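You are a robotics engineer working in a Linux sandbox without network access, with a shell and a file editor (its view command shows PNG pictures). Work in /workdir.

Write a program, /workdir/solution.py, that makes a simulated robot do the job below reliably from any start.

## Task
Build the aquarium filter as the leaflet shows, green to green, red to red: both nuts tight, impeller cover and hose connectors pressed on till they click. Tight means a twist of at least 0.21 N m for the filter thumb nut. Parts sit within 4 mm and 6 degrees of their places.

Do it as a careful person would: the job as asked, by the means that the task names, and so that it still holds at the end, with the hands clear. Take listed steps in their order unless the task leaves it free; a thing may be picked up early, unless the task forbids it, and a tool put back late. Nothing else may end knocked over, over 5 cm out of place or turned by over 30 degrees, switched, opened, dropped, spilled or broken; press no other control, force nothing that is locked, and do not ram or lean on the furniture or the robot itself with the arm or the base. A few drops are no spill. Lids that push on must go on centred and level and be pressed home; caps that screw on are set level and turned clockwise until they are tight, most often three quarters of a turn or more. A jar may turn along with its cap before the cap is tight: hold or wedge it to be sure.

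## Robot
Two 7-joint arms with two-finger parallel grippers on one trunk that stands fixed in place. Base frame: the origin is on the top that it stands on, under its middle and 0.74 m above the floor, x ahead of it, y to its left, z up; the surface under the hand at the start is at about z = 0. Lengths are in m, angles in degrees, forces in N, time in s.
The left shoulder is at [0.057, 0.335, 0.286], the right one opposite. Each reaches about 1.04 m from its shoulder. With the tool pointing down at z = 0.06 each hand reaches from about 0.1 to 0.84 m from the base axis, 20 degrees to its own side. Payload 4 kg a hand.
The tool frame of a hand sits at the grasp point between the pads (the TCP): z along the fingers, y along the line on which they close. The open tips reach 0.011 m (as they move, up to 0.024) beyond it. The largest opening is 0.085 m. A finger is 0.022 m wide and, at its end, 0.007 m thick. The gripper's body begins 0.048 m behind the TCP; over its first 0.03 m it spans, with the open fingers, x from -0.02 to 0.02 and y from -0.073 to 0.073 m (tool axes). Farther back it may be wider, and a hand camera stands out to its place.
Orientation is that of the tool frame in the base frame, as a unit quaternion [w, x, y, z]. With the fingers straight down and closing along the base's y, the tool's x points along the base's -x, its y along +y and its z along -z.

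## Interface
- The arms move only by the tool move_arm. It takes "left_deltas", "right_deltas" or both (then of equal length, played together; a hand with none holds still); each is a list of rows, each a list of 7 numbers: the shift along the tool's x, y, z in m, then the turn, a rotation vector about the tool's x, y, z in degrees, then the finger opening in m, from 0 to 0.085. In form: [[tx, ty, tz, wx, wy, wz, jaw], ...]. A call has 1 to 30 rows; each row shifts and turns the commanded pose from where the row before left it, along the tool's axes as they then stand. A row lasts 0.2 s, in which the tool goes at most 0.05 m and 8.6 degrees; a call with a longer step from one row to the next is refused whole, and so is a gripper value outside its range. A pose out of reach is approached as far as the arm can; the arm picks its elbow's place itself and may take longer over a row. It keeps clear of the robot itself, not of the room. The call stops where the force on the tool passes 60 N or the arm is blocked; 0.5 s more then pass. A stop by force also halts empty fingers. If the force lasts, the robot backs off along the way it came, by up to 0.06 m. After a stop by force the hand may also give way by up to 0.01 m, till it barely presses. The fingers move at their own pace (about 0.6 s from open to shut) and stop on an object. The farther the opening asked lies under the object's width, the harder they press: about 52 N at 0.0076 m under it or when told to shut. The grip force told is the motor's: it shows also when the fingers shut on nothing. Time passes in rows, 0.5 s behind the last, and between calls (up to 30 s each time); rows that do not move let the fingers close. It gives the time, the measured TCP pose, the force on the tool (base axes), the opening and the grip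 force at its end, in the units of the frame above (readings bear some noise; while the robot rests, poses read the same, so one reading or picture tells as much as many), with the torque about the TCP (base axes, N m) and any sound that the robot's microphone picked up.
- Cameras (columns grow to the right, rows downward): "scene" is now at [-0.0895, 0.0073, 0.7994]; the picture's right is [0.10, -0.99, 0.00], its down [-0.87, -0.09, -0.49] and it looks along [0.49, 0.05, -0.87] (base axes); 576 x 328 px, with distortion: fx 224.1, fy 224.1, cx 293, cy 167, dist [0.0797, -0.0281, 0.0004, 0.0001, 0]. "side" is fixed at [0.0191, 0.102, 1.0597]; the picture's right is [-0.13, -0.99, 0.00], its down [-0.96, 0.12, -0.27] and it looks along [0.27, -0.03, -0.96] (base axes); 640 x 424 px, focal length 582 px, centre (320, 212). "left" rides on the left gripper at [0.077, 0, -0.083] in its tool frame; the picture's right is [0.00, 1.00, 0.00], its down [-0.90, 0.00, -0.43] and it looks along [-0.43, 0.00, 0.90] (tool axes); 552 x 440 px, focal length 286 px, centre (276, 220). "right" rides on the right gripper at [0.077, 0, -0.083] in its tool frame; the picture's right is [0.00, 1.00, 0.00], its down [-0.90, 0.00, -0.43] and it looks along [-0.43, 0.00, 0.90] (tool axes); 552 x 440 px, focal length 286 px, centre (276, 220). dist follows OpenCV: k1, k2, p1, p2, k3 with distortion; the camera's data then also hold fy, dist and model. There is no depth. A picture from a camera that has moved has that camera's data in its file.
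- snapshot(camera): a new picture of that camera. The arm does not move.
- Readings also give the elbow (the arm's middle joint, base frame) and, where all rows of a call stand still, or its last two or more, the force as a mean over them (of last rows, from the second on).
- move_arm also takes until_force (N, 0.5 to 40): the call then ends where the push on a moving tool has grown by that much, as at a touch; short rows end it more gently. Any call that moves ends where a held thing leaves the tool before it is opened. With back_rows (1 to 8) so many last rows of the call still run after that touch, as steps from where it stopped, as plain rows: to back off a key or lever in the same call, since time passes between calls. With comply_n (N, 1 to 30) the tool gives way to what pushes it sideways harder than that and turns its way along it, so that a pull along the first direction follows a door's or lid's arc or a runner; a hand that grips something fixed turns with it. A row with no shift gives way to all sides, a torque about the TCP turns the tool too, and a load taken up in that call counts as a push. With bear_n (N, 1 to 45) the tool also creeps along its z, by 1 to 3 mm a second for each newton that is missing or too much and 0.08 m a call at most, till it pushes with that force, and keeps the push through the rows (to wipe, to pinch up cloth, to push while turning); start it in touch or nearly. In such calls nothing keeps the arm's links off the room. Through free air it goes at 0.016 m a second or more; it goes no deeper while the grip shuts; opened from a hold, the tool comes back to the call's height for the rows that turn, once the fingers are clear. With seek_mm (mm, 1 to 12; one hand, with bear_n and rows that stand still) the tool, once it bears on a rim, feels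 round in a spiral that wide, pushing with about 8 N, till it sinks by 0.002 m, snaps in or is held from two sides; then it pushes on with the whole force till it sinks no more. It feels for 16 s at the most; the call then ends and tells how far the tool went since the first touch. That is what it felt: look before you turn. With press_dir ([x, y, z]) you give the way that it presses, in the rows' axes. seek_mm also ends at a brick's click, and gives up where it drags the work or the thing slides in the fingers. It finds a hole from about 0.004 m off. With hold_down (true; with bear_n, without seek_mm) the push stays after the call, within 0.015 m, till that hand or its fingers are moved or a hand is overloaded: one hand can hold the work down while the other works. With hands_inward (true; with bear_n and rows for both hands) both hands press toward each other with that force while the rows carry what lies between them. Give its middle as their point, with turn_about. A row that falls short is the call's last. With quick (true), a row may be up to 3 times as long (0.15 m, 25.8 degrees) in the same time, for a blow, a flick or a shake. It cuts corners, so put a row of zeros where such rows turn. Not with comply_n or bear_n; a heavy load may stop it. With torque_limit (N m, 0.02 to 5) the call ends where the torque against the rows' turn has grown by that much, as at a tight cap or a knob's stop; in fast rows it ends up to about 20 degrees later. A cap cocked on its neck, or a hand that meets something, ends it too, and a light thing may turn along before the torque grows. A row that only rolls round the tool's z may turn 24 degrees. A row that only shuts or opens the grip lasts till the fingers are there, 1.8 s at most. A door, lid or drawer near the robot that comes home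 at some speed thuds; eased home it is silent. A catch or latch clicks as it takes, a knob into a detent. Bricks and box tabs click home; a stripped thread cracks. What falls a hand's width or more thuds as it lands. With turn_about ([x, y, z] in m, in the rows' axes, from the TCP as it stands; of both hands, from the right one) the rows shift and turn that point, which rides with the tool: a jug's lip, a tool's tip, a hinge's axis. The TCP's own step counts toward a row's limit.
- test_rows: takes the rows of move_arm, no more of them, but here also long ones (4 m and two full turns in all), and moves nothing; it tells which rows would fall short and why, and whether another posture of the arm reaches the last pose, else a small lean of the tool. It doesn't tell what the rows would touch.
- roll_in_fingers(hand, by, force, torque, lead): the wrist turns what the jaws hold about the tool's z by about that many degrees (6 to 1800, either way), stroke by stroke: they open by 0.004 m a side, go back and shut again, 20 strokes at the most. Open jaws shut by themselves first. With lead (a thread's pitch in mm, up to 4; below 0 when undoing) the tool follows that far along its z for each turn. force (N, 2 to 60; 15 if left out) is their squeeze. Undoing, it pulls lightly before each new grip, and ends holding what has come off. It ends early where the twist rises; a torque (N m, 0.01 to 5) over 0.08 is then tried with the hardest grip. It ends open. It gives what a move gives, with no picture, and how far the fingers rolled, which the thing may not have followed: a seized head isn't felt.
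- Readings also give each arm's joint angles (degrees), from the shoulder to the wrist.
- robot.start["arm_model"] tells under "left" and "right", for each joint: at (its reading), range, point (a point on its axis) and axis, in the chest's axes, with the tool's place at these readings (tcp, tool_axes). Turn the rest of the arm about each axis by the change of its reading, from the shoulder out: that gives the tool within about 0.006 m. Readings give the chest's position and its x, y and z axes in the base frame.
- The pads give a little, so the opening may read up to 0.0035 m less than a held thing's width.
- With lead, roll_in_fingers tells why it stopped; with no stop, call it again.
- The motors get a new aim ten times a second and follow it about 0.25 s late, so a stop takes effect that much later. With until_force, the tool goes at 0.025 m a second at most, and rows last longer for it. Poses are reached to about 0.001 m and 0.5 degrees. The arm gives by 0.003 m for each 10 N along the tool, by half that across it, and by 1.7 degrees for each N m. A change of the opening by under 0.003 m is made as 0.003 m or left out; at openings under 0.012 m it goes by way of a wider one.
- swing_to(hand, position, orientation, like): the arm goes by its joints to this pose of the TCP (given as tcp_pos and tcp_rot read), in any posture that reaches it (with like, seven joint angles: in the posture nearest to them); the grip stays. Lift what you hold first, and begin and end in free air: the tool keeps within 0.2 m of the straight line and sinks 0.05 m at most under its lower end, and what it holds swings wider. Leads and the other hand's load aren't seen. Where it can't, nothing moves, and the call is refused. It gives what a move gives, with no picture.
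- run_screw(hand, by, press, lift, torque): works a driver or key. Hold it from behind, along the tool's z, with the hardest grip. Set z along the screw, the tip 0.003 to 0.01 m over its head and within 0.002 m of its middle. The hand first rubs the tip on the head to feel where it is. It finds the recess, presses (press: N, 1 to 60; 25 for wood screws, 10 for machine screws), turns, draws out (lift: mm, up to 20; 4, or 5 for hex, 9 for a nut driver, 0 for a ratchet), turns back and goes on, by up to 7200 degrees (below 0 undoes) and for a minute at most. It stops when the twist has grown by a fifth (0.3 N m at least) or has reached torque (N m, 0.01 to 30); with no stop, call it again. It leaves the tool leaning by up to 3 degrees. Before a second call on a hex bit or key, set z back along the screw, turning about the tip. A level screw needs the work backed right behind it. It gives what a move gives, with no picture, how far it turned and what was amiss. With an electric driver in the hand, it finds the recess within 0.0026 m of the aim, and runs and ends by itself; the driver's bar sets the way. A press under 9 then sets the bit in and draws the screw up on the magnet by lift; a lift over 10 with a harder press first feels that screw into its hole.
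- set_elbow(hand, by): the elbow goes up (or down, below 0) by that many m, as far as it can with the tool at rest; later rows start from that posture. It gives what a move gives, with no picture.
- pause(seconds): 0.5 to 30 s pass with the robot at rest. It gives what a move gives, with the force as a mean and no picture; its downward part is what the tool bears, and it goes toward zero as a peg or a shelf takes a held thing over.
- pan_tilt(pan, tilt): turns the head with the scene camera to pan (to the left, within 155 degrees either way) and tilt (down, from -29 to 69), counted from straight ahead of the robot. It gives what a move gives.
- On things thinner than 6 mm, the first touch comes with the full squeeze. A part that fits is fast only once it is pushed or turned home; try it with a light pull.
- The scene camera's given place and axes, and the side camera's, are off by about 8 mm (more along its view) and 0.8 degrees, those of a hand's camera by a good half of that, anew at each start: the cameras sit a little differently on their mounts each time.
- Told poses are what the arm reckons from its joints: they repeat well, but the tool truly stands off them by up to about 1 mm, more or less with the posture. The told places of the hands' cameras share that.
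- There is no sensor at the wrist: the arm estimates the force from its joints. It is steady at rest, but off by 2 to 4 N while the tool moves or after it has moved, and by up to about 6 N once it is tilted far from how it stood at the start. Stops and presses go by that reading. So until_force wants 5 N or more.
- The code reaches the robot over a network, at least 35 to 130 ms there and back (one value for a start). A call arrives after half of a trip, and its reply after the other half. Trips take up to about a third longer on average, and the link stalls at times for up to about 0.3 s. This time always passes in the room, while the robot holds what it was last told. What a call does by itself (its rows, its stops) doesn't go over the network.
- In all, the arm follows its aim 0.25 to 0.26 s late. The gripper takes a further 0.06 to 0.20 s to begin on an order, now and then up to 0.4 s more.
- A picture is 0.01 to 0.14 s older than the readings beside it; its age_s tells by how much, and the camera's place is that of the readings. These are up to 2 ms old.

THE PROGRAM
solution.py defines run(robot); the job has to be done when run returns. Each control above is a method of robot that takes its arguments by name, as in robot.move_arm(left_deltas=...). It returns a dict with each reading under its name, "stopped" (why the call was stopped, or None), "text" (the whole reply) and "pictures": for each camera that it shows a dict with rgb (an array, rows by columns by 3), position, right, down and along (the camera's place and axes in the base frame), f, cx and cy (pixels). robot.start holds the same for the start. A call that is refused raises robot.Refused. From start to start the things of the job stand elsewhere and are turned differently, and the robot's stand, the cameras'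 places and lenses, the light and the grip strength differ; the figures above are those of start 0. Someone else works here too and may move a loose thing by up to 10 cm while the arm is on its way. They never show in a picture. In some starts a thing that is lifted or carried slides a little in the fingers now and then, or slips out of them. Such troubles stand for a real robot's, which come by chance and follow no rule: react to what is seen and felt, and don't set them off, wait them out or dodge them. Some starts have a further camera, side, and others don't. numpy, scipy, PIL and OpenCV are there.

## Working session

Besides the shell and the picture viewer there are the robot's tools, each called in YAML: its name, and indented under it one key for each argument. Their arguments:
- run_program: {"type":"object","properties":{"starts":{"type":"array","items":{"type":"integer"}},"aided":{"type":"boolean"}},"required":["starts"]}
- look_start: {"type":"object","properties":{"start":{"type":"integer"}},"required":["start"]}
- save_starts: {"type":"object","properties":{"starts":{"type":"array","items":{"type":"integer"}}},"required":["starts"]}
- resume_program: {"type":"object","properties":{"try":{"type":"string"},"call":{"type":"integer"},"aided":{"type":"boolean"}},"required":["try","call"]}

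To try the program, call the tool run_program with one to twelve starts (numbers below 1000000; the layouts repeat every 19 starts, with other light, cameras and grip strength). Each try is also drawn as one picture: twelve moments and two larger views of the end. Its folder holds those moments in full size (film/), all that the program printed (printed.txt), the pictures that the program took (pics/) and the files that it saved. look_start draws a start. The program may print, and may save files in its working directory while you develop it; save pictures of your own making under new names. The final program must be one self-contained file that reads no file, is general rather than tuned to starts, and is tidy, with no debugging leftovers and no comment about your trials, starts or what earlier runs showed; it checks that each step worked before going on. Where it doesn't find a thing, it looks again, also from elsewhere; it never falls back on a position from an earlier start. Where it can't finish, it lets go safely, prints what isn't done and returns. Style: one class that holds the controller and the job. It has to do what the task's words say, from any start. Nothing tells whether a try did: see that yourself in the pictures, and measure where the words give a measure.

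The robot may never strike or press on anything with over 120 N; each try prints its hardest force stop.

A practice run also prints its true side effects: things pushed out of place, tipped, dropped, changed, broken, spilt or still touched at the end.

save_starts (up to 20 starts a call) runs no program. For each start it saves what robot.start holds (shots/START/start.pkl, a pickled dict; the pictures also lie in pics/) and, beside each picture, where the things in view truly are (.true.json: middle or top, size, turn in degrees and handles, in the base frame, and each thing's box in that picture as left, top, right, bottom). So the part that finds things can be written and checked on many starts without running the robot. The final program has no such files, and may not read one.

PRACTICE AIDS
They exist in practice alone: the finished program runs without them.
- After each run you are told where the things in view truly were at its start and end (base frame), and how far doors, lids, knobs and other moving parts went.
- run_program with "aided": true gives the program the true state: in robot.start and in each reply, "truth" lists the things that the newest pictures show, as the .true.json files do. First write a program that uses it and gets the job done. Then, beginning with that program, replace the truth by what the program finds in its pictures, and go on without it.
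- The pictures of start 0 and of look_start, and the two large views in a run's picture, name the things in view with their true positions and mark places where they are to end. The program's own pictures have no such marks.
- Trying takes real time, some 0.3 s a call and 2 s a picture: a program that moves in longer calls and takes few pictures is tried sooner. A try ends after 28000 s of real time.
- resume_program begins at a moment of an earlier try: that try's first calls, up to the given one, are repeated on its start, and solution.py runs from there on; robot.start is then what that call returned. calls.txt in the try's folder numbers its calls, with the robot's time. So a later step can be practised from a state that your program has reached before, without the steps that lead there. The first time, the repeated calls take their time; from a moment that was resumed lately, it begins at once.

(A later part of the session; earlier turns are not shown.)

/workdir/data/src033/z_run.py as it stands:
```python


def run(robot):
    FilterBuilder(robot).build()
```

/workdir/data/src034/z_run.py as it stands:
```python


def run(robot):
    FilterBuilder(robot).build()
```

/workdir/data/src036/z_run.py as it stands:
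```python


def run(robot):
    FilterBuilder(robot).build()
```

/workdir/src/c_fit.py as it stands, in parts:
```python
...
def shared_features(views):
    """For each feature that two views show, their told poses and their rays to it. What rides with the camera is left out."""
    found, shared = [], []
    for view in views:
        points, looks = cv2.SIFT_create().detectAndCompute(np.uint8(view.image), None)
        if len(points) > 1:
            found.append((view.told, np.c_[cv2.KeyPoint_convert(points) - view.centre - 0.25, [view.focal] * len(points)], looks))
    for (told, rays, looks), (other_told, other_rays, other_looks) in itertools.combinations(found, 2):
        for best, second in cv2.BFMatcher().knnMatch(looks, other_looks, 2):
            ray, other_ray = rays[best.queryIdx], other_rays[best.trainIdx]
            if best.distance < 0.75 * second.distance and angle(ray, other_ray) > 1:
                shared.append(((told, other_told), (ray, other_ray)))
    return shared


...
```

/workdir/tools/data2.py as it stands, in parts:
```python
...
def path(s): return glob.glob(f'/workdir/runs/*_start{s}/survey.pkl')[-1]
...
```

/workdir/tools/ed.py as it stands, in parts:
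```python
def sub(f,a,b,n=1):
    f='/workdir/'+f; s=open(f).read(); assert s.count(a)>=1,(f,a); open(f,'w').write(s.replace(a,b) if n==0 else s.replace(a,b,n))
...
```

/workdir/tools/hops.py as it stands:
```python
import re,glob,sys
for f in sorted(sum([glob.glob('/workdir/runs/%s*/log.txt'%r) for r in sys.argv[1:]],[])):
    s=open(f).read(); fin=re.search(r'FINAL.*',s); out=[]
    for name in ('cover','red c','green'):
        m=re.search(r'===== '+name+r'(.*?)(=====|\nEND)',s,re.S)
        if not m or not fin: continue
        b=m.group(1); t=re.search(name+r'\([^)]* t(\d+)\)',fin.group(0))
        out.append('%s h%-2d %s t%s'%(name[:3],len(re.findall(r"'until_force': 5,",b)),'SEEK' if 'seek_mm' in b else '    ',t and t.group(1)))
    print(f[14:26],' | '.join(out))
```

```bash
cd /workdir && sed -n 281,540p src/i_job.py
```

```text
        self.track(self.filter, view, 0.002)
        found = in_seat(part.sort, self.filter.frame @ seat, self.sight(view, part))
        part.lost = found is None
        self.expect(found, f'the {part.name} is not in its place')
        part.frame = found.frame
        off = self.standing_in(part, seat)[0]
        self.expect(math.hypot(*off[:2]) < 0.0035 and off[2] < leeway and angle(part.frame[:3, 2], Z) < 5,
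                    f'the {part.name} is not home')

    # ------------------------------------------------------------ the job

    def cramp(self, frame):
        """How awkward it is to get a hand straight down to the seats of the round parts, with the case at this pose."""
        costs = []
        for name, x, z in LEAFLET:
            sort = KINDS[name]
            if sort.round:
                goals = [frame @ pose(x * MM, 0, z * MM) @ twin @ sort.grips[0].frame for twin in sort.upright]
                costs.append(min(self.easiest(hand, goals, OPEN / 2, self.filter)[0] for hand in HANDS))
        return max(costs)

    def slide_case(self, rank):
        """Slides the case a little way, once and while it is empty, to a pose that ranks lower; tells whether it did."""
        if self.slid or sum(part.name == 'grid' for part in self.parts) < 2:
            return False
        frames = [pose(*turn(Z, way)[:2, 0] * shift) @ self.filter.frame @ turn(Z, yaw)
                  for way in ALL_ROUND for shift in (0.015, 0.04) for yaw in (0, -12, 12)]
        frames = [frame for frame in self.roomy(self.filter, frames) if rank(frame) < rank(self.filter.frame) - 0.005]
        ways = self.picks(self.filter, self.filter.frame, self.filter.sort.grips)
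        for frame, way in itertools.product(sorted(frames, key=rank)[:8], ways):
            if self.placing(way, [frame])[0] < 6 and self.cramp(frame) < 6:
                self.grasp(way)
                self.move(at_height(frame @ inverse(way.hold), self.aim[2, 3]), 0.002)
                self.slid = True
                self.let_go()
                self.track(self.filter, self.look(), 0.003)
                return True
        return False

    def turn_head(self, part):
        """Turns the mast's plate off a part close by, if nothing stands in its sweep; tells whether it did."""
        (pan, tilt), place = self.reading['head pan, tilt'], part.frame[:2, 3]
        goal = float(np.clip(heading(place) - math.copysign(90, place[1]), -80, 80))
        if np.linalg.norm(place) > 0.16 or abs(goal - pan) < 10:
            return False
        sweep = np.concatenate([mast(turned) for turned in np.linspace(pan, goal, 10)])
        sweep, things = sweep[abs(sweep[:, 2] - 0.1) < MM], self.things()
        if (cdist(things[:, :3], sweep[:, :3]) - sweep[:, 3]).min() < 0:
            return False
        self.call('pan_tilt', pan=goal, tilt=min(tilt, 60))
        return True

    def any_way(self, part, limit):
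        """The easiest way to take a part just to move it, if there is one that costs less than the limit."""
        ways = self.picks(part, part.frame, part.sort.grips)
        if not ways or ways[0].cost > AWKWARD:
            ways += self.picks(part, part.frame, rough_grips(part, 0.03))
        if not ways and limit > AWKWARD:
            ways = self.picks(part, part.frame, rough_grips(part, 0.013))
        return min((way for way in ways if way.cost < limit), key=lambda way: way.cost, default=None)

    def move_aside(self, part, limit=np.inf):
        """Puts a part on another, free place; tells whether a hand could take it."""
        way = self.any_way(part, limit)
        if way:
            self.shunned.append(part.frame[:2, 3])
            self.pick(way)
            self.set_down()
        return bool(way)

    def blockers(self, part):
        """The fewest of a part's nearest neighbours that have to go before a hand can take it with ease."""
        parts = self.parts
        near = sorted((other for other in self.standing(part) if other.name not in ('case', 'stand', 'grid')),
                      key=lambda other: apart(other, part))[:3]
        for group in [*([other] for other in near), near]:
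            self.parts = [other for other in parts if all(other is not gone for gone in group)]
            way, self.parts = self.any_way(part, AWKWARD), parts
            if way:
                return group
        return []

    def make_way(self, part):
        """Frees a part that its grips hardly get at, by moving the mast's plate, what stands by it, or the part itself."""
        def nearness(frame):
            return -min(0.09, apart(Record(sort=self.filter.sort, frame=frame), part))

        freed = (self.turn_head(part) or self.move_aside(part, AWKWARD) or any(map(self.move_aside, self.blockers(part)))
                 or self.slide_case(nearness) or self.move_aside(part))
        part.vague |= not freed
        self.expect(freed, f'no hand can take the {part.name}')

    def shut_in(self, part):
        """Whether no hand could take a part once the filter is closed."""
        closed = with_part(self.filter.sort, KINDS['lid'], pose(z=RIM))
        parts, self.parts = self.parts, [Record(sort=closed, frame=self.filter.frame, lost=False)]
        takeable = any(way.cost < AWKWARD for grip in part.sort.grips for way in self.picks(part, part.frame, [grip]))
        self.parts = parts
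        return not takeable

    def make_room(self):
        """Brings all seats of the case within the hands' reach, and the last parts away from close by it."""
        self.find(self.filter)
        if self.cramp(self.filter.frame) > 6:
            self.slide_case(self.cramp)
        for part in [part for part in self.parts if part.name in ('nut', 'red connector', 'green connector')]:
            for _ in range(4):
                if self.load:
                    self.set_down()
                self.find(part)
                if not self.shut_in(part):
                    break
                self.make_way(part)

    def fetch(self, part, seat):
        """Gets the part into a hand so that it can go in, by way of the table if need be; gives its turned seat."""
        for _ in range(7):
            self.find(self.filter)
            if self.load:
                turned = self.seating(self.load, seat)[1]
                if turned is not None:
                    return turned
                self.set_down(self.stopover([self.load], seat)[1])
            self.find(part)
            way = self.direct_way(part, part.frame, seat)
            if way and (way.cost < 2 * AWKWARD or part.name == 'grid'):
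                self.pick(way)
                continue
            ways = self.picks(part, part.frame, part.sort.grips)
            way, frame = self.stopover(ways, seat) if ways and ways[0].cost < 2 * AWKWARD else (None, None)
            if way:
                self.pick(way)
                self.set_down(frame)
            else:
                self.make_way(part)
        raise RuntimeError(f'the {part.name} cannot be taken so that it goes in')

    def take_again(self, way, seat):
        """Takes hold of a part that already stands in its seat, and brings a foam over the middle; gives the turned seat."""
        self.grasp(way)
        way.entered = True
        self.track(self.filter, self.look(), 0.002)
        seat = self.standing_in(way.part, seat)[1]
        if way.part.sort.form is FOAM:
            self.move(raised(self.aim, 0.01), 0.002)
            self.move(self.over(seat, 0.01))
        return seat

    def bring(self, part, seat):
        """Has the part held in the mouth of its seat; gives the seat, turned to suit the hold."""
        if self.load and self.load.part is not part:
            self.set_down()
        self.find(self.filter)
        if not self.load:
            self.find(part)
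            way = self.started(part, seat) and self.direct_way(part, part.frame, seat)
            if way:
                return self.take_again(way, seat)
        seat = self.fetch(part, seat)
        self.line_up(seat)
        self.enter(seat)
        return seat

    def put_in(self, part, seat):
        """Puts a part in and checks it: by its click, by its twist, or by touch and sight."""
        seat = self.bring(part, seat)
        finish = self.press_home if part.name in SNAP_ON else self.screw_tight if part.name == 'nut' else self.slide_in
        finish(seat)
        bottomed = self.height_over(seat) < 0.003 and self.felt('finger_force') > 10
        self.let_go()
        if not part.fast:
            self.confirm(part, seat, 0.007 if bottomed else 0.0035)

    def install(self, part, seat):
        """Adds a part to the filter. A foam has play in its chamber and is set anew till it stands in the middle."""
        part.seat = seat
        if not part.fast:
            self.put_in(part, seat)
        for _ in range(3):
            if part.sort.form is FOAM and abs(self.standing_in(part, seat)[0][0]) > 0.0016:
                self.put_in(part, seat)
        off, turned = self.standing_in(part, seat)
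        self.parts = [other for other in self.parts if other is not part]
        self.tried, self.barred, self.shunned = [], [], []
        self.filter.sort = with_part(self.filter.sort, part.sort, seat if part.fast else pose(*off[:2]) @ turned)

    def get_clear(self):
        """After a setback, sorts out what is still in the hand and backs off. What is held fast is let go."""
        self.call('pause', seconds=1.0)
        self.aims[self.hand] = self.tool()
        self.ease()
        load = self.held
        if load and not load.part.fast and not self.grasps():
            load.part.frame, load.part.lost, self.load = self.tool() @ load.hold, True, None
        elif load and load.entered:
            load.entered = False
            if load.part.fast or self.glide(raised(self.aim, load.part.sort.entry + 0.01), 0.002, until_force=6):
                self.let_go()
        if not self.held:
            self.glide(at_height(self.aim, max(self.aim[2, 3], TRAVEL_HEIGHT)), 0.015)
            self.set_jaw(OPEN)

    def recover(self, thorough):
        """Gets clear, puts down a part whose hold is in doubt or keeps failing, and looks what has changed."""
        self.get_clear()
        if self.load:
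            self.load.setbacks += 1
            if self.load.setbacks > 2 or not self.load.sure:
                self.set_down()
        elif thorough:
            for part in self.parts:
                part.lost |= part.seat is not None and not part.fast
            self.survey()
        elif self.cameras.keys() == set(HANDS):
            self.look_round(self.aim[:3, 3])
        for part in self.missing():
            self.find(part)

    def persist(self, step, *arguments, tries=TRIES):
        """Tries a step till it has worked; tells whether it did."""
        for attempt in range(tries):
            try:
                if self.setback:
                    self.recover(thorough=attempt % 4 == 3)
                step(*arguments)
            except (RuntimeError, self.robot.Refused) as trouble:
                self.setback = trouble
            else:
                self.setback = None
                return True
        return False

    def get_ready(self):
        for self.hand in HANDS:
            self.glide(at_height(self.aim, SURVEY_HEIGHT))
        self.survey()

    def build(self):
        todo = list(LEAFLET)
        if self.persist(self.get_ready):
            self.persist(self.make_room, tries=4)
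            for name, x, z in LEAFLET:
                part = min((part for part in self.parts if part.name == name), key=lambda part: part.lost)
                if not self.persist(self.install, part, pose(x * MM, 0, z * MM)):
                    break
                todo.pop(0)
        if todo:
            print(f'Stopped: {self.setback}. Not fitted: {", ".join(name for name, _, _ in todo)}.')
        self.finish()

    def finish(self):
        """Sets down what is still held and takes the hand away."""
        try:
            if self.load:
                self.get_clear()
            if self.load:
                self.set_down()
            self.glide(raised(self.aim, 0.08))
        except (RuntimeError, self.robot.Refused) as trouble:
            print(f'The hand could not be cleared: {trouble}.')
```

```bash
cd /workdir && cat > tools/t.py <<'EOF'
import sys; sys.path.insert(0,'tools')
import ed
ed.sub('src/c_fit.py',"""            found.append((view.told, np.c_[cv2.KeyPoint_convert(points) - view.centre - 0.25, [view.focal] * len(points)], looks))
""","""            pixels = cv2.KeyPoint_convert(points) - view.centre - 0.25
            found.append((view.told, np.c_[pixels, [view.focal] * len(pixels)], looks))
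""")
EOF
python3 tools/t.py; cat tools/build.py; ls runs | tail -14; ls runs/041_start210; cat tools/ov.sh; python3 tools/hops.py 041 | tail -20
```

```text
import glob,sys
src=''.join(open(f).read() for f in sorted(glob.glob('/workdir/src/[a-y]_*.py')))
if len(sys.argv)>1:
    for f in sys.argv[1:]: src+='\n\n'+open(f).read()
else: src+=open('/workdir/src/z_run.py').read()
open('/workdir/solution.py','w').write(src); compile(src,'solution.py','exec'); print(len(src.splitlines()),'lines')
039_start1023
040_start1023
041_start200
041_start201
041_start203
041_start206
041_start210
041_start211
041_start213
041_start214
041_start215
041_start216
041_start217
041_start218
calls.txt
film
film.png
log.txt
pics
printed.txt
solution.py
state.pkl
views0006.pkl
views0037.pkl
views0071.pkl
views0136.pkl
views0268.pkl
views0372.pkl
views0421.pkl
views0458.pkl
views0488.pkl
views0532.pkl
views0574.pkl
views0623.pkl
views0678.pkl
views0716.pkl
views0777.pkl
views0834.pkl
views0879.pkl
views0930.pkl
views0994.pkl
views1066.pkl
#!/bin/bash
# overview of runs: ov.sh 021
for d in /workdir/runs/$1*; do echo "## $(basename $d) $(tail -1 $d/log.txt | cut -c1-4) $(grep -oE '#[0-9]+ t[0-9]+' $d/log.txt | tail -1)"; grep -E "^(SETBACK|Traceback)" $d/log.txt | cut -c1-130; grep ^FINAL $d/log.txt | sed -E "s,(impel|grid|carbo|blue |black|lid|nut|cover)\([^)]*t[0-2]\) ?,,g"; done
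041_start200 cov h0       t0 | red h4       t0 | gre h2       t0
041_start201 cov h0       t0 | red h0       t0 | gre h12      t0
041_start203 cov h0       t0 | red h4       t0 | gre h0       t0
041_start206 cov h0       t0 | red h5       t0 | gre h2       t0
041_start210 cov h0       t0 | red h14      t0 | gre h3       t1
041_start211 cov h1       t0 | red h0       t0 | gre h1       t1
041_start213 cov h10      t0 | red h0       t0 | gre h0       t1
041_start214 cov h3       t0 | red h2       t0 | gre h5       t1
041_start215 cov h0       t0 | red h2       t0 | gre h46      t0
041_start216 cov h0       t0 | red h7       t0 | gre h10      t0
041_start217 cov h0       t0 | red h2       t1 | gre h0       t0
041_start218 cov h0       t0 | red h0       t0 | gre h25      t0
```

```bash
cd /workdir && grep -n -i "leaflet" runs/041_start210/printed.txt | cut -c1-220 | head -20; grep -n -i -E "SETBACK|trouble|fell short" runs/041_start210/printed.txt | cut -c1-200 | head -20
```

```text
1:6 setbacks
```

```bash
cd /workdir && cat runs/041_start210/printed.txt | cut -c1-250 | head; bash tools/ov.sh 041_start210; python3 tools/build.py && rm -rf data/src042 && cp -r src data/src042 && python3 -m pyflakes solution.py 2>&1 | head; awk 'length>128{print FILENAME": "FNR": "length}' solution.py; python3 - <<'EOF'
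import ast,re
s=open('/workdir/solution.py').read()
t=ast.parse(s)
names=set()
for n in ast.walk(t):
    if isinstance(n,ast.FunctionDef): names.add(n.name)
for n in t.body:
    if isinstance(n,ast.Assign):
        for x in ast.walk(n.targets[0]):
            if isinstance(x,ast.Name): names.add(x.id)
for n in sorted(names):
    if len(re.findall(r'\b'+n+r'\b',s))<2: print('unused',n)
print([w for w in ('open(','pickle','truth','TODO','debug') if w in s])
EOF
```

```text
6 setbacks
## 041_start210 END  #1243 t2703
SETBACK #144 stopped in row 18 (right hand): the held thing left the tool; the commanded pose is now the measured one
SETBACK #387 the hand fell short
SETBACK #423 stopped in row 23 (left hand): the held thing left the tool; the commanded pose is now the measured one
SETBACK #541 stopped in row 28 (left hand): the held thing left the tool; the commanded pose is now the measured one
SETBACK #664 the grid does not come up
SETBACK #867 the case is not where it was
FINAL grid(1.0 0.0 51.0 t180) red c(58.0 -1.0 130.0 t0) green(-58.0 0.0 131.0 t1)
2164 lines
python3.13: No module named pyflakes
unused __init__
[]
```

View /workdir/runs/041_start210/film.png

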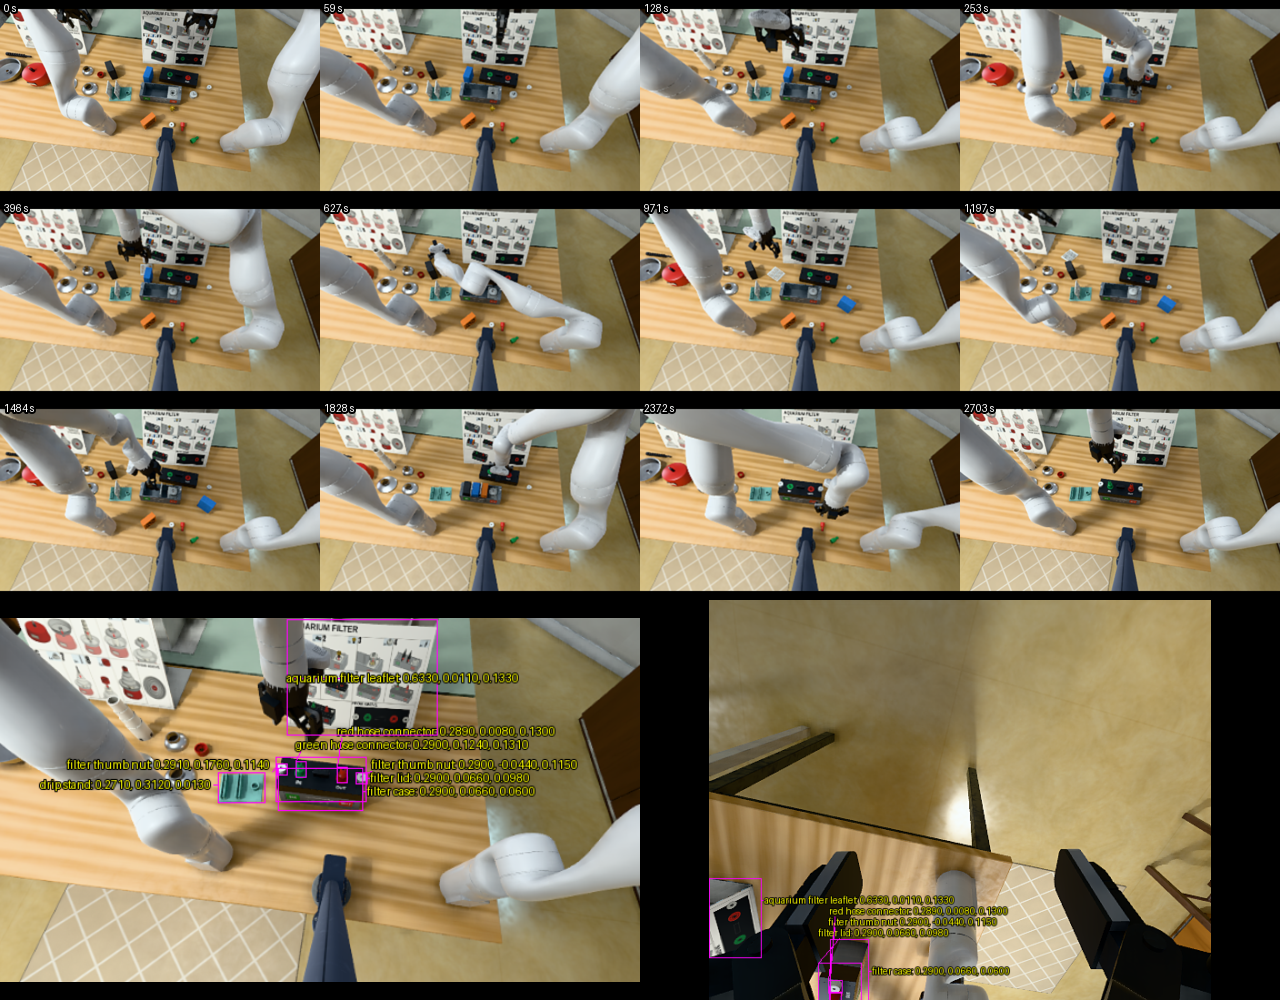

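run_program:
  starts: [1031,1032,1033,1034,1035,1036,1037,1038,1039,1040,1041,1042]

```text
start 1031: the program ran to its end; ended at 1404 s after 599 calls; force stops 0; side effects: none; picture: runs/042_start1031/film.png
truly, at the start (base frame, m): filter case middle [0.192, -0.03, 0.06], turned -82.0 degrees; filter impeller middle [0.021, 0.163, 0.022], turned -97.0 degrees; filter grid middle [0.219, 0.234, 0.05], turned -106.0 degrees; filter grid middle [0.206, 0.191, 0.05], turned -106.0 degrees; black filter foam middle [0.397, 0.201, 0.045], turned 109.0 degrees; blue filter foam middle [0.298, 0.34, 0.045], turned 121.0 degrees; carbon cartridge middle [0.321, 0.033, 0.045], turned -97.0 degrees; filter lid middle [0.352, -0.132, 0.028], turned -89.0 degrees; impeller cover middle [0.073, -0.12, 0.017], turned 110.0 degrees; filter thumb nut middle [0.175, -0.225, 0.009], turned 77.0 degrees; filter thumb nut middle [0.286, -0.303, 0.009], turned -136.0 degrees; green hose connector middle [0.064, -0.232, 0.011], turned -13.0 degrees; red hose connector middle [0.223, -0.317, 0.011], turned 170.0 degrees; aquarium filter leaflet middle [0.533, -0.06, 0.133], turned -88.0 degrees; mailer leaflet middle [0.761, -0.07, 0.133], turned 90.0 degrees
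truly, at the end (base frame, m): filter case middle [0.194, -0.029, 0.06], turned -83.0 degrees; filter impeller middle [0.202, -0.099, 0.054], turned -142.0 degrees; filter grid middle [0.188, 0.023, 0.051], turned -83.0 degrees; filter grid middle [0.194, -0.029, 0.051], turned -83.0 degrees; black filter foam middle [0.184, 0.049, 0.051], turned 97.0 degrees; blue filter foam middle [0.189, -0.002, 0.051], turned 98.0 degrees; carbon cartridge middle [0.198, -0.053, 0.051], turned -83.0 degrees; filter lid middle [0.193, -0.028, 0.098], turned -83.0 degrees; impeller cover middle [0.202, -0.098, 0.077], turned 118.0 degrees; filter thumb nut middle [0.207, -0.138, 0.114], turned 130.0 degrees; filter thumb nut middle [0.18, 0.081, 0.114], turned -141.0 degrees; green hose connector middle [0.186, 0.03, 0.13], turned -23.0 degrees; red hose connector middle [0.2, -0.085, 0.13], turned 16.0 degrees; drip stand middle [0.205, 0.187, 0.013], turned -106.0 degrees; aquarium filter leaflet middle [0.533, -0.06, 0.133], turned -88.0 degrees

start 1032: the program ran to its end; ended at 1465 s after 609 calls; force stops 0; side effects: none; picture: runs/042_start1032/film.png
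truly, at the start (base frame, m): filter case middle [0.298, -0.017, 0.06], turned -97.0 degrees; filter impeller middle [0.155, 0.107, 0.022], turned 110.0 degrees; filter grid middle [0.243, 0.319, 0.05], turned -102.0 degrees; filter grid middle [0.233, 0.275, 0.05], turned -102.0 degrees; black filter foam middle [0.464, 0.392, 0.045], turned 71.0 degrees; blue filter foam middle [0.397, 0.184, 0.045], turned -12.0 degrees; carbon cartridge middle [0.148, -0.015, 0.045], turned 120.0 degrees; filter lid middle [0.439, -0.056, 0.028], turned 89.0 degrees; impeller cover middle [0.06, -0.078, 0.017], turned -101.0 degrees; filter thumb nut middle [0.329, 0.142, 0.009], turned 4.0 degrees; filter thumb nut middle [0.308, -0.199, 0.009], turned 27.0 degrees; green hose connector middle [0.319, -0.266, 0.011], turned -160.0 degrees; red hose connector middle [0.367, -0.332, 0.011], turned 140.0 degrees; aquarium filter leaflet middle [0.625, -0.022, 0.133], turned -86.0 degrees; drip stand middle [0.232, 0.27, 0.013], turned -102.0 degrees; fountain crown middle [0.385, 0.418, 0.01], turned -90.0 degrees
truly, at the end (base frame, m): filter case middle [0.298, -0.016, 0.06], turned -97.0 degrees; filter impeller middle [0.289, -0.086, 0.054], turned 143.0 degrees; filter grid middle [0.304, 0.036, 0.051], turned -97.0 degrees; filter grid middle [0.298, -0.017, 0.051], turned -97.0 degrees; black filter foam middle [0.307, 0.062, 0.051], turned -97.0 degrees; blue filter foam middle [0.301, 0.01, 0.051], turned -97.0 degrees; carbon cartridge middle [0.295, -0.041, 0.051], turned 83.0 degrees; filter lid middle [0.298, -0.016, 0.098], turned -97.0 degrees; impeller cover middle [0.289, -0.086, 0.077], turned -79.0 degrees; filter thumb nut middle [0.285, -0.125, 0.114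], turned -25.0 degrees; filter thumb nut middle [0.311, 0.093, 0.114], turned 93.0 degrees; green hose connector middle [0.305, 0.042, 0.13], turned 153.0 degrees; red hose connector middle [0.291, -0.073, 0.13], turned 150.0 degrees; drip stand middle [0.233, 0.271, 0.013], turned -102.0 degrees; aquarium filter leaflet middle [0.625, -0.022, 0.133], turned -86.0 degrees; fountain motor base middle [0.32, 0.77, 0.051], turned -90.0 degrees

start 1033: the program ran to its end; ended at 1477 s after 645 calls; force stops 0; side effects: none; picture: runs/042_start1033/film.png
truly, at the start (base frame, m): filter case middle [0.282, -0.038, 0.06], turned -89.0 degrees; filter impeller middle [0.286, 0.234, 0.022], turned -158.0 degrees; filter grid middle [0.156, 0.25, 0.05], turned -62.0 degrees; filter grid middle [0.177, 0.211, 0.05], turned -62.0 degrees; black filter foam middle [0.411, 0.242, 0.045], turned 74.0 degrees; blue filter foam middle [0.404, 0.138, 0.045], turned -95.0 degrees; carbon cartridge middle [0.473, 0.048, 0.045], turned 103.0 degrees; filter lid middle [0.432, -0.126, 0.028], turned 72.0 degrees; impeller cover middle [0.094, -0.07, 0.017], turned 65.0 degrees; filter thumb nut middle [0.179, -0.131, 0.009], turned -26.0 degrees; filter thumb nut middle [0.409, -0.323, 0.009], turned -124.0 degrees; green hose connector middle [0.23, -0.268, 0.011], turned -34.0 degrees; red hose connector middle [0.159, -0.298, 0.011], turned -64.0 degrees; aquarium filter leaflet middle [0.631, -0.032, 0.133], turned -91.0 degrees; fountain crown middle [0.385, 0.368, 0.01], turned -90.0 degrees; drip stand middle [0.179, 0.207, 0.013], turned -62.0 degrees
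truly, at the end (base frame, m): filter case middle [0.282, -0.038, 0.06], turned -89.0 degrees; filter impeller middle [0.284, -0.108, 0.054], turned -90.0 degrees; filter grid middle [0.282, -0.039, 0.051], turned 91.0 degrees; filter grid middle [0.282, 0.014, 0.051], turned 91.0 degrees; black filter foam middle [0.282, 0.04, 0.051], turned -89.0 degrees; blue filter foam middle [0.282, -0.012, 0.051], turned -89.0 degrees; carbon cartridge middle [0.283, -0.061, 0.051], turned 91.0 degrees; filter lid middle [0.283, -0.038, 0.098], turned -89.0 degrees; impeller cover middle [0.283, -0.108, 0.077], turned 65.0 degrees; filter thumb nut middle [0.284, -0.148, 0.114], turned 135.0 degrees; filter thumb nut middle [0.281, 0.072, 0.114], turned -135.0 degrees; green hose connector middle [0.282, 0.02, 0.131], turned -28.0 degrees; red hose connector middle [0.284, -0.095, 0.13], turned 2.0 degrees; drip stand middle [0.179, 0.207, 0.013], turned -62.0 degrees; aquarium filter leaflet middle [0.631, -0.032, 0.133], turned -91.0 degrees

start 1034: the program ran to its end; ended at 1389 s after 583 calls; force stops 0; side effects: none; picture: runs/042_start1034/film.png
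truly, at the start (base frame, m): filter case middle [0.177, -0.155, 0.06], turned -108.0 degrees; filter impeller middle [0.402, 0.121, 0.022], turned 111.0 degrees; filter grid middle [0.238, 0.185, 0.05], turned -86.0 degrees; filter grid middle [0.242, 0.14, 0.05], turned -86.0 degrees; black filter foam middle [0.115, 0.051, 0.045], turned -23.0 degrees; blue filter foam middle [0.399, -0.05, 0.045], turned 6.0 degrees; carbon cartridge middle [0.412, 0.194, 0.045], turned -78.0 degrees; filter lid middle [0.382, -0.266, 0.028], turned -79.0 degrees; impeller cover middle [0.14, -0.344, 0.017], turned 90.0 degrees; filter thumb nut middle [0.21, -0.33, 0.009], turned -49.0 degrees; filter thumb nut middle [0.264, -0.363, 0.009], turned -25.0 degrees; green hose connector middle [0.166, -0.449, 0.011], turned -124.0 degrees; red hose connector middle [0.292, -0.422, 0.011], turned -4.0 degrees; aquarium filter leaflet middle [0.579, -0.073, 0.133], turned -91.0 degrees; drip stand middle [0.242, 0.136, 0.013], turned -86.0 degrees
truly, at the end (base frame, m): filter case middle [0.195, -0.123, 0.06], turned -97.0 degrees; filter impeller middle [0.187, -0.193, 0.054], turned 83.0 degrees; filter grid middle [0.201, -0.071, 0.051], turned -96.0 degrees; filter grid middle [0.194, -0.124, 0.051], turned -97.0 degrees; black filter foam middle [0.203, -0.046, 0.051], turned 84.0 degrees; blue filter foam middle [0.196, -0.096, 0.051], turned 84.0 degrees; carbon cartridge middle [0.193, -0.148, 0.051], turned -96.0 degrees; filter lid middle [0.194, -0.124, 0.098], turned -96.0 degrees; impeller cover middle [0.187, -0.193, 0.077], turned 0.0 degrees; filter thumb nut middle [0.208, -0.014, 0.114], turned -99.0 degrees; filter thumb nut middle [0.182, -0.232, 0.114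], turned 69.0 degrees; green hose connector middle [0.201, -0.066, 0.13], turned 83.0 degrees; red hose connector middle [0.188, -0.181, 0.13], turned -38.0 degrees; drip stand middle [0.242, 0.136, 0.013], turned -86.0 degrees; fountain motor base middle [0.27, 0.67, 0.051], turned -90.0 degrees; aquarium filter leaflet middle [0.579, -0.073, 0.133], turned -91.0 degrees

start 1035: the program ran to its end; ended at 2449 s after 878 calls; force stops 0; side effects: none; picture: runs/042_start1035/film.png
truly, at the start (base frame, m): filter case middle [0.299, -0.12, 0.06], turned -80.0 degrees; filter impeller middle [0.254, 0.103, 0.022], turned 56.0 degrees; filter grid middle [0.209, 0.263, 0.05], turned -70.0 degrees; filter grid middle [0.225, 0.221, 0.05], turned -70.0 degrees; black filter foam middle [0.535, 0.236, 0.045], turned -95.0 degrees; blue filter foam middle [0.37, 0.19, 0.045], turned 131.0 degrees; carbon cartridge middle [0.446, 0.037, 0.045], turned -48.0 degrees; filter lid middle [0.446, -0.154, 0.028], turned -89.0 degrees; impeller cover middle [0.113, 0.016, 0.017], turned 139.0 degrees; filter thumb nut middle [0.161, -0.129, 0.009], turned 171.0 degrees; filter thumb nut middle [0.344, -0.297, 0.009], turned 164.0 degrees; green hose connector middle [0.268, -0.325, 0.011], turned -79.0 degrees; red hose connector middle [0.27, -0.425, 0.011], turned 97.0 degrees; aquarium filter leaflet middle [0.627, -0.113, 0.133], turned -85.0 degrees; mailer leaflet middle [0.861, -0.12, 0.133], turned 90.0 degrees
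truly, at the end (base frame, m): filter case middle [0.299, -0.12, 0.06], turned -80.0 degrees; filter impeller middle [0.312, -0.19, 0.054], turned 40.0 degrees; filter grid middle [0.209, 0.263, 0.05], turned -70.0 degrees; filter grid middle [0.225, 0.221, 0.05], turned -70.0 degrees; black filter foam middle [0.535, 0.236, 0.045], turned -95.0 degrees; blue filter foam middle [0.37, 0.19, 0.045], turned 131.0 degrees; carbon cartridge middle [0.446, 0.037, 0.045], turned -48.0 degrees; filter lid middle [0.446, -0.154, 0.028], turned -89.0 degrees; impeller cover middle [0.312, -0.19, 0.077], turned 61.0 degrees; filter thumb nut middle [0.161, -0.129, 0.009], turned 171.0 degrees; filter thumb nut middle [0.344, -0.297, 0.009], turned 164.0 degrees; green hose connector middle [0.268, -0.325, 0.011], turned -79.0 degrees; red hose connector middle [0.27, -0.425, 0.011], turned 97.0 degrees
Stopped: the grid is not to be found. Not fitted: grid, grid, carbon cartridge, blue foam, black foam, lid, nut, nut, red connector, green connector.

start 1036: the program ran to its end; ended at 1753 s after 719 calls; force stops 0; side effects: none; picture: runs/042_start1036/film.png
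truly, at the start (base frame, m): filter case middle [0.229, -0.088, 0.06], turned -92.0 degrees; filter impeller middle [0.454, 0.067, 0.022], turned 98.0 degrees; filter grid middle [0.179, 0.181, 0.05], turned -109.0 degrees; filter grid middle [0.165, 0.139, 0.05], turned -109.0 degrees; black filter foam middle [0.408, 0.207, 0.045], turned -96.0 degrees; blue filter foam middle [0.304, 0.166, 0.045], turned -98.0 degrees; carbon cartridge middle [0.331, 0.314, 0.045], turned 95.0 degrees; filter lid middle [0.391, -0.147, 0.028], turned -101.0 degrees; impeller cover middle [0.369, 0.045, 0.017], turned 28.0 degrees; filter thumb nut middle [0.153, -0.251, 0.009], turned -132.0 degrees; filter thumb nut middle [0.076, -0.194, 0.009], turned 113.0 degrees; green hose connector middle [0.313, -0.35, 0.011], turned 148.0 degrees; red hose connector middle [0.264, -0.294, 0.011], turned -2.0 degrees; aquarium filter leaflet middle [0.587, -0.072, 0.133], turned -91.0 degrees; drip stand middle [0.163, 0.135, 0.013], turned -109.0 degrees; fountain crown middle [0.335, 0.368, 0.01], turned -90.0 degrees
truly, at the end (base frame, m): filter case middle [0.229, -0.088, 0.06], turned -91.0 degrees; filter impeller middle [0.227, -0.158, 0.054], turned 28.0 degrees; filter grid middle [0.229, -0.088, 0.051], turned -91.0 degrees; filter grid middle [0.23, -0.036, 0.051], turned -91.0 degrees; black filter foam middle [0.232, -0.01, 0.051], turned -91.0 degrees; blue filter foam middle [0.23, -0.063, 0.051], turned 88.0 degrees; carbon cartridge middle [0.228, -0.111, 0.051], turned -91.0 degrees; filter lid middle [0.229, -0.087, 0.098], turned -91.0 degrees; impeller cover middle [0.227, -0.158, 0.077], turned -1.0 degrees; filter thumb nut middle [0.226, -0.198, 0.114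], turned -125.0 degrees; filter thumb nut middle [0.232, 0.022, 0.115], turned 44.0 degrees; green hose connector middle [0.231, -0.029, 0.13], turned -23.0 degrees; red hose connector middle [0.228, -0.145, 0.13], turned 87.0 degrees; drip stand middle [0.163, 0.135, 0.013], turned -109.0 degrees; fountain motor base middle [0.27, 0.72, 0.051], turned -90.0 degrees; aquarium filter leaflet middle [0.587, -0.072, 0.133], turned -91.0 degrees

start 1037: the program ran to its end; ended at 1709 s after 740 calls; force stops 0; side effects: none; picture: runs/042_start1037/film.png
truly, at the start (base frame, m): filter case middle [0.226, -0.046, 0.06], turned -93.0 degrees; filter impeller middle [0.076, -0.027, 0.022], turned -5.0 degrees; filter grid middle [0.18, 0.242, 0.05], turned -102.0 degrees; filter grid middle [0.171, 0.197, 0.05], turned -102.0 degrees; black filter foam middle [0.463, 0.295, 0.045], turned 113.0 degrees; blue filter foam middle [0.321, 0.191, 0.045], turned 37.0 degrees; carbon cartridge middle [0.089, -0.107, 0.045], turned -15.0 degrees; filter lid middle [0.367, -0.109, 0.028], turned 102.0 degrees; impeller cover middle [0.233, -0.347, 0.017], turned 178.0 degrees; filter thumb nut middle [0.108, -0.184, 0.009], turned 89.0 degrees; filter thumb nut middle [0.204, -0.251, 0.009], turned -95.0 degrees; green hose connector middle [0.139, -0.398, 0.011], turned -29.0 degrees; red hose connector middle [0.022, -0.208, 0.011], turned -93.0 degrees; aquarium filter leaflet middle [0.576, -0.054, 0.133], turned -87.0 degrees; mailer leaflet middle [0.811, -0.12, 0.133], turned 90.0 degrees
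truly, at the end (base frame, m): filter case middle [0.227, -0.044, 0.06], turned -93.0 degrees; filter grid middle [0.227, -0.045, 0.051], turned 87.0 degrees; filter grid middle [0.23, 0.009, 0.051], turned -93.0 degrees; black filter foam middle [0.23, 0.034, 0.051], turned 87.0 degrees; blue filter foam middle [0.228, -0.019, 0.051], turned 87.0 degrees; carbon cartridge middle [0.225, -0.069, 0.051], turned -93.0 degrees; filter lid middle [0.226, -0.044, 0.098], turned -93.0 degrees; impeller cover middle [0.223, -0.114, 0.077], turned -124.0 degrees; filter thumb nut middle [0.233, 0.066, 0.114], turned 97.0 degrees; filter thumb nut middle [0.221, -0.154, 0.115], turned -18.0 degrees; green hose connector middle [0.229, 0.014, 0.13], turned -2.0 degrees; red hose connector middle [0.224, -0.102, 0.13], turned -122.0 degrees; drip stand middle [0.17, 0.193, 0.013], turned -102.0 degrees; aquarium filter leaflet middle [0.576, -0.054, 0.133], turned -87.0 degrees

start 1038: the program ran to its end; ended at 1407 s after 596 calls; force stops 0; side effects: none; picture: runs/042_start1038/film.png
truly, at the start (base frame, m): filter case middle [0.209, 0.022, 0.06], turned 22.0 degrees; filter impeller middle [0.497, 0.188, 0.022], turned 75.0 degrees; filter grid middle [0.298, 0.338, 0.05], turned -115.0 degrees; filter grid middle [0.279, 0.298, 0.05], turned -115.0 degrees; black filter foam middle [0.473, 0.322, 0.045], turned 118.0 degrees; blue filter foam middle [0.444, 0.012, 0.045], turned 1.0 degrees; carbon cartridge middle [0.377, 0.155, 0.045], turned 94.0 degrees; filter lid middle [0.453, -0.236, 0.028], turned -97.0 degrees; impeller cover middle [0.245, -0.169, 0.017], turned 76.0 degrees; filter thumb nut middle [0.324, -0.258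, 0.009], turned -107.0 degrees; filter thumb nut middle [0.332, -0.367, 0.009], turned 17.0 degrees; green hose connector middle [0.244, -0.3, 0.011], turned 51.0 degrees; red hose connector middle [0.147, -0.127, 0.011], turned -153.0 degrees; drip stand middle [0.277, 0.294, 0.013], turned -115.0 degrees; aquarium filter leaflet middle [0.635, 0.043, 0.133], turned -92.0 degrees; fountain crown middle [0.385, 0.468, 0.01], turned -90.0 degrees
truly, at the end (base frame, m): filter case middle [0.208, 0.022, 0.06], turned 22.0 degrees; filter impeller middle [0.274, 0.048, 0.054], turned -98.0 degrees; filter grid middle [0.16, 0.003, 0.051], turned 22.0 degrees; filter grid middle [0.21, 0.022, 0.051], turned 22.0 degrees; black filter foam middle [0.138, -0.008, 0.051], turned 21.0 degrees; blue filter foam middle [0.184, 0.013, 0.051], turned 22.0 degrees; carbon cartridge middle [0.231, 0.031, 0.051], turned -159.0 degrees; filter lid middle [0.209, 0.021, 0.098], turned 22.0 degrees; impeller cover middle [0.274, 0.048, 0.077], turned 68.0 degrees; filter thumb nut middle [0.106, -0.019, 0.114], turned -129.0 degrees; filter thumb nut middle [0.311, 0.063, 0.114], turned 102.0 degrees; green hose connector middle [0.155, 0.0, 0.13], turned 50.0 degrees; red hose connector middle [0.263, 0.043, 0.13], turned 23.0 degrees; drip stand middle [0.277, 0.294, 0.013], turned -115.0 degrees

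start 1039: the program ran to its end; ended at 1632 s after 791 calls; force stops 0; side effects: none; picture: runs/042_start1039/film.png
truly, at the start (base frame, m): filter case middle [0.285, -0.25, 0.06], turned -90.0 degrees; filter impeller middle [0.467, -0.103, 0.022], turned -131.0 degrees; filter grid middle [0.287, 0.025, 0.05], turned -95.0 degrees; filter grid middle [0.283, -0.02, 0.05], turned -95.0 degrees; black filter foam middle [0.406, -0.006, 0.045], turned -121.0 degrees; blue filter foam middle [0.139, 0.068, 0.045], turned 48.0 degrees; carbon cartridge middle [0.383, -0.13, 0.045], turned -154.0 degrees; filter lid middle [0.429, -0.356, 0.028], turned -81.0 degrees; impeller cover middle [0.16, -0.414, 0.017], turned -103.0 degrees; filter thumb nut middle [0.345, -0.661, 0.009], turned 82.0 degrees; green hose connector middle [0.177, -0.321, 0.011], turned -31.0 degrees; red hose connector middle [0.15, -0.252, 0.011], turned 120.0 degrees; aquarium filter leaflet middle [0.625, -0.241, 0.133], turned -95.0 degrees; drip stand middle [0.282, -0.024, 0.013], turned -95.0 degrees; fountain crown middle [0.385, 0.168, 0.01], turned -90.0 degrees
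truly, at the end (base frame, m): filter case middle [0.3, -0.248, 0.06], turned -78.0 degrees; filter impeller middle [0.315, -0.317, 0.054], turned 162.0 degrees; filter grid middle [0.289, -0.197, 0.051], turned -78.0 degrees; filter grid middle [0.301, -0.25, 0.051], turned -78.0 degrees; black filter foam middle [0.284, -0.173, 0.051], turned -78.0 degrees; blue filter foam middle [0.296, -0.221, 0.051], turned 101.0 degrees; carbon cartridge middle [0.305, -0.272, 0.051], turned 102.0 degrees; filter lid middle [0.301, -0.247, 0.098], turned -78.0 degrees; impeller cover middle [0.315, -0.317, 0.077], turned -121.0 degrees; filter thumb nut middle [0.277, -0.141, 0.114], turned 153.0 degrees; filter thumb nut middle [0.323, -0.356, 0.114], turned 132.0 degrees; green hose connector middle [0.289, -0.19, 0.13], turned -71.0 degrees; red hose connector middle [0.313, -0.304, 0.13], turned -87.0 degrees; drip stand middle [0.282, -0.024, 0.013], turned -95.0 degrees; aquarium filter leaflet middle [0.625, -0.241, 0.133], turned -95.0 degrees

start 1040: the program ran to its end; ended at 1674 s after 758 calls; force stops 0; side effects: none; picture: runs/042_start1040/film.png
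truly, at the start (base frame, m): filter case middle [0.277, -0.032, 0.06], turned -90.0 degrees; filter impeller middle [0.143, -0.049, 0.022], turned 108.0 degrees; filter grid middle [0.342, 0.255, 0.05], turned -67.0 degrees; filter grid middle [0.36, 0.214, 0.05], turned -67.0 degrees; black filter foam middle [0.483, 0.093, 0.045], turned 89.0 degrees; blue filter foam middle [0.147, 0.155, 0.045], turned 8.0 degrees; carbon cartridge middle [0.397, 0.019, 0.045], turned -15.0 degrees; filter lid middle [0.407, -0.185, 0.028], turned -97.0 degrees; impeller cover middle [0.16, -0.277, 0.017], turned 173.0 degrees; filter thumb nut middle [0.29, -0.244, 0.009], turned -95.0 degrees; filter thumb nut middle [0.423, -0.352, 0.009], turned 76.0 degrees; green hose connector middle [0.263, -0.315, 0.011], turned -7.0 degrees; red hose connector middle [0.193, 0.027, 0.011], turned 76.0 degrees; drip stand middle [0.362, 0.209, 0.013], turned -67.0 degrees; aquarium filter leaflet middle [0.631, -0.04, 0.133], turned -90.0 degrees; fountain crown middle [0.385, 0.368, 0.01], turned -90.0 degrees
truly, at the end (base frame, m): filter case middle [0.278, -0.031, 0.06], turned -91.0 degrees; filter impeller middle [0.277, -0.102, 0.054], turned 89.0 degrees; filter grid middle [0.279, 0.021, 0.051], turned 89.0 degrees; filter grid middle [0.278, -0.033, 0.051], turned -91.0 degrees; black filter foam middle [0.279, 0.048, 0.051], turned 90.0 degrees; blue filter foam middle [0.278, -0.007, 0.051], turned 89.0 degrees; carbon cartridge middle [0.278, -0.054, 0.051], turned 89.0 degrees; filter lid middle [0.278, -0.031, 0.098], turned -91.0 degrees; impeller cover middle [0.277, -0.102, 0.077], turned -98.0 degrees; filter thumb nut middle [0.279, 0.078, 0.114], turned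 -55.0 degrees; filter thumb nut middle [0.277, -0.141, 0.114], turned 52.0 degrees; green hose connector middle [0.278, 0.027, 0.13], turned -31.0 degrees; red hose connector middle [0.277, -0.089, 0.13], turned 131.0 degrees; drip stand middle [0.362, 0.21, 0.013], turned -67.0 degrees; aquarium filter leaflet middle [0.631, -0.04, 0.133], turned -90.0 degrees

start 1041: the program ran to its end; ended at 1405 s after 585 calls; force stops 0; side effects: none; picture: runs/042_start1041/film.png
truly, at the start (base frame, m): filter case middle [0.249, -0.022, 0.06], turned -96.0 degrees; filter impeller middle [0.192, 0.27, 0.022], turned -84.0 degrees; filter grid middle [0.308, 0.29, 0.05], turned -109.0 degrees; filter grid middle [0.294, 0.247, 0.05], turned -109.0 degrees; black filter foam middle [0.415, 0.232, 0.045], turned -35.0 degrees; blue filter foam middle [0.423, 0.123, 0.045], turned 146.0 degrees; carbon cartridge middle [0.132, -0.089, 0.045], turned -116.0 degrees; filter lid middle [0.398, -0.064, 0.028], turned -103.0 degrees; impeller cover middle [0.118, 0.133, 0.017], turned 0.0 degrees; filter thumb nut middle [0.383, -0.351, 0.009], turned 123.0 degrees; filter thumb nut middle [0.274, -0.251, 0.009], turned 164.0 degrees; green hose connector middle [0.104, -0.228, 0.011], turned 36.0 degrees; red hose connector middle [0.444, -0.236, 0.011], turned 54.0 degrees; aquarium filter leaflet middle [0.585, 0.057, 0.133], turned -89.0 degrees; drip stand middle [0.292, 0.243, 0.013], turned -109.0 degrees; mailer leaflet middle [0.811, -0.02, 0.133], turned 90.0 degrees
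truly, at the end (base frame, m): filter case middle [0.25, -0.021, 0.06], turned -97.0 degrees; filter impeller middle [0.242, -0.091, 0.054], turned 22.0 degrees; filter grid middle [0.257, 0.031, 0.051], turned -97.0 degrees; filter grid middle [0.25, -0.022, 0.051], turned -97.0 degrees; black filter foam middle [0.26, 0.056, 0.051], turned -97.0 degrees; blue filter foam middle [0.252, 0.004, 0.051], turned 83.0 degrees; carbon cartridge middle [0.248, -0.045, 0.051], turned -97.0 degrees; filter lid middle [0.25, -0.02, 0.098], turned -97.0 degrees; impeller cover middle [0.242, -0.09, 0.077], turned -37.0 degrees; filter thumb nut middle [0.237, -0.13, 0.114], turned 97.0 degrees; filter thumb nut middle [0.263, 0.089, 0.114], turned -172.0 degrees; green hose connector middle [0.257, 0.038, 0.13], turned -46.0 degrees; red hose connector middle [0.243, -0.077, 0.13], turned -160.0 degrees; drip stand middle [0.292, 0.243, 0.013], turned -109.0 degrees; aquarium filter leaflet middle [0.585, 0.057, 0.133], turned -89.0 degrees

start 1042: the program ran to its end; ended at 1816 s after 810 calls; force stops 0; side effects: none; picture: runs/042_start1042/film.png
truly, at the start (base frame, m): filter case middle [0.226, -0.065, 0.06], turned -73.0 degrees; filter impeller middle [0.373, -0.013, 0.022], turned 45.0 degrees; filter grid middle [0.283, 0.254, 0.05], turned -89.0 degrees; filter grid middle [0.283, 0.209, 0.05], turned -89.0 degrees; black filter foam middle [0.431, 0.21, 0.045], turned -169.0 degrees; blue filter foam middle [0.086, 0.156, 0.045], turned 28.0 degrees; carbon cartridge middle [0.449, 0.067, 0.045], turned -112.0 degrees; filter lid middle [0.252, -0.41, 0.028], turned -180.0 degrees; impeller cover middle [0.27, -0.307,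 0.017], turned -119.0 degrees; filter thumb nut middle [0.397, -0.232, 0.009], turned -128.0 degrees; filter thumb nut middle [0.205, -0.272, 0.009], turned 145.0 degrees; green hose connector middle [0.466, -0.064, 0.011], turned -31.0 degrees; red hose connector middle [0.463, -0.267, 0.011], turned -131.0 degrees; aquarium filter leaflet middle [0.635, -0.097, 0.133], turned -89.0 degrees; drip stand middle [0.283, 0.204, 0.013], turned -89.0 degrees; fountain crown middle [0.385, 0.368, 0.01], turned -90.0 degrees
truly, at the end (base frame, m): filter case middle [0.226, -0.064, 0.06], turned -73.0 degrees; filter impeller middle [0.247, -0.131, 0.054], turned 48.0 degrees; filter grid middle [0.226, -0.064, 0.051], turned 107.0 degrees; filter grid middle [0.21, -0.013, 0.051], turned -73.0 degrees; black filter foam middle [0.202, 0.011, 0.051], turned -73.0 degrees; blue filter foam middle [0.221, -0.04, 0.051], turned 108.0 degrees; carbon cartridge middle [0.233, -0.088, 0.051], turned -73.0 degrees; filter lid middle [0.227, -0.064, 0.098], turned -73.0 degrees; impeller cover middle [0.247, -0.131, 0.077], turned -133.0 degrees; filter thumb nut middle [0.259, -0.169, 0.115], turned -64.0 degrees; filter thumb nut middle [0.193, 0.041, 0.115], turned -178.0 degrees; green hose connector middle [0.21, -0.009, 0.131], turned 145.0 degrees; red hose connector middle [0.244, -0.119, 0.13], turned 136.0 degrees; drip stand middle [0.283, 0.204, 0.013], turned -89.0 degrees; fountain motor base middle [0.32, 0.72, 0.051], turned -90.0 degrees
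```

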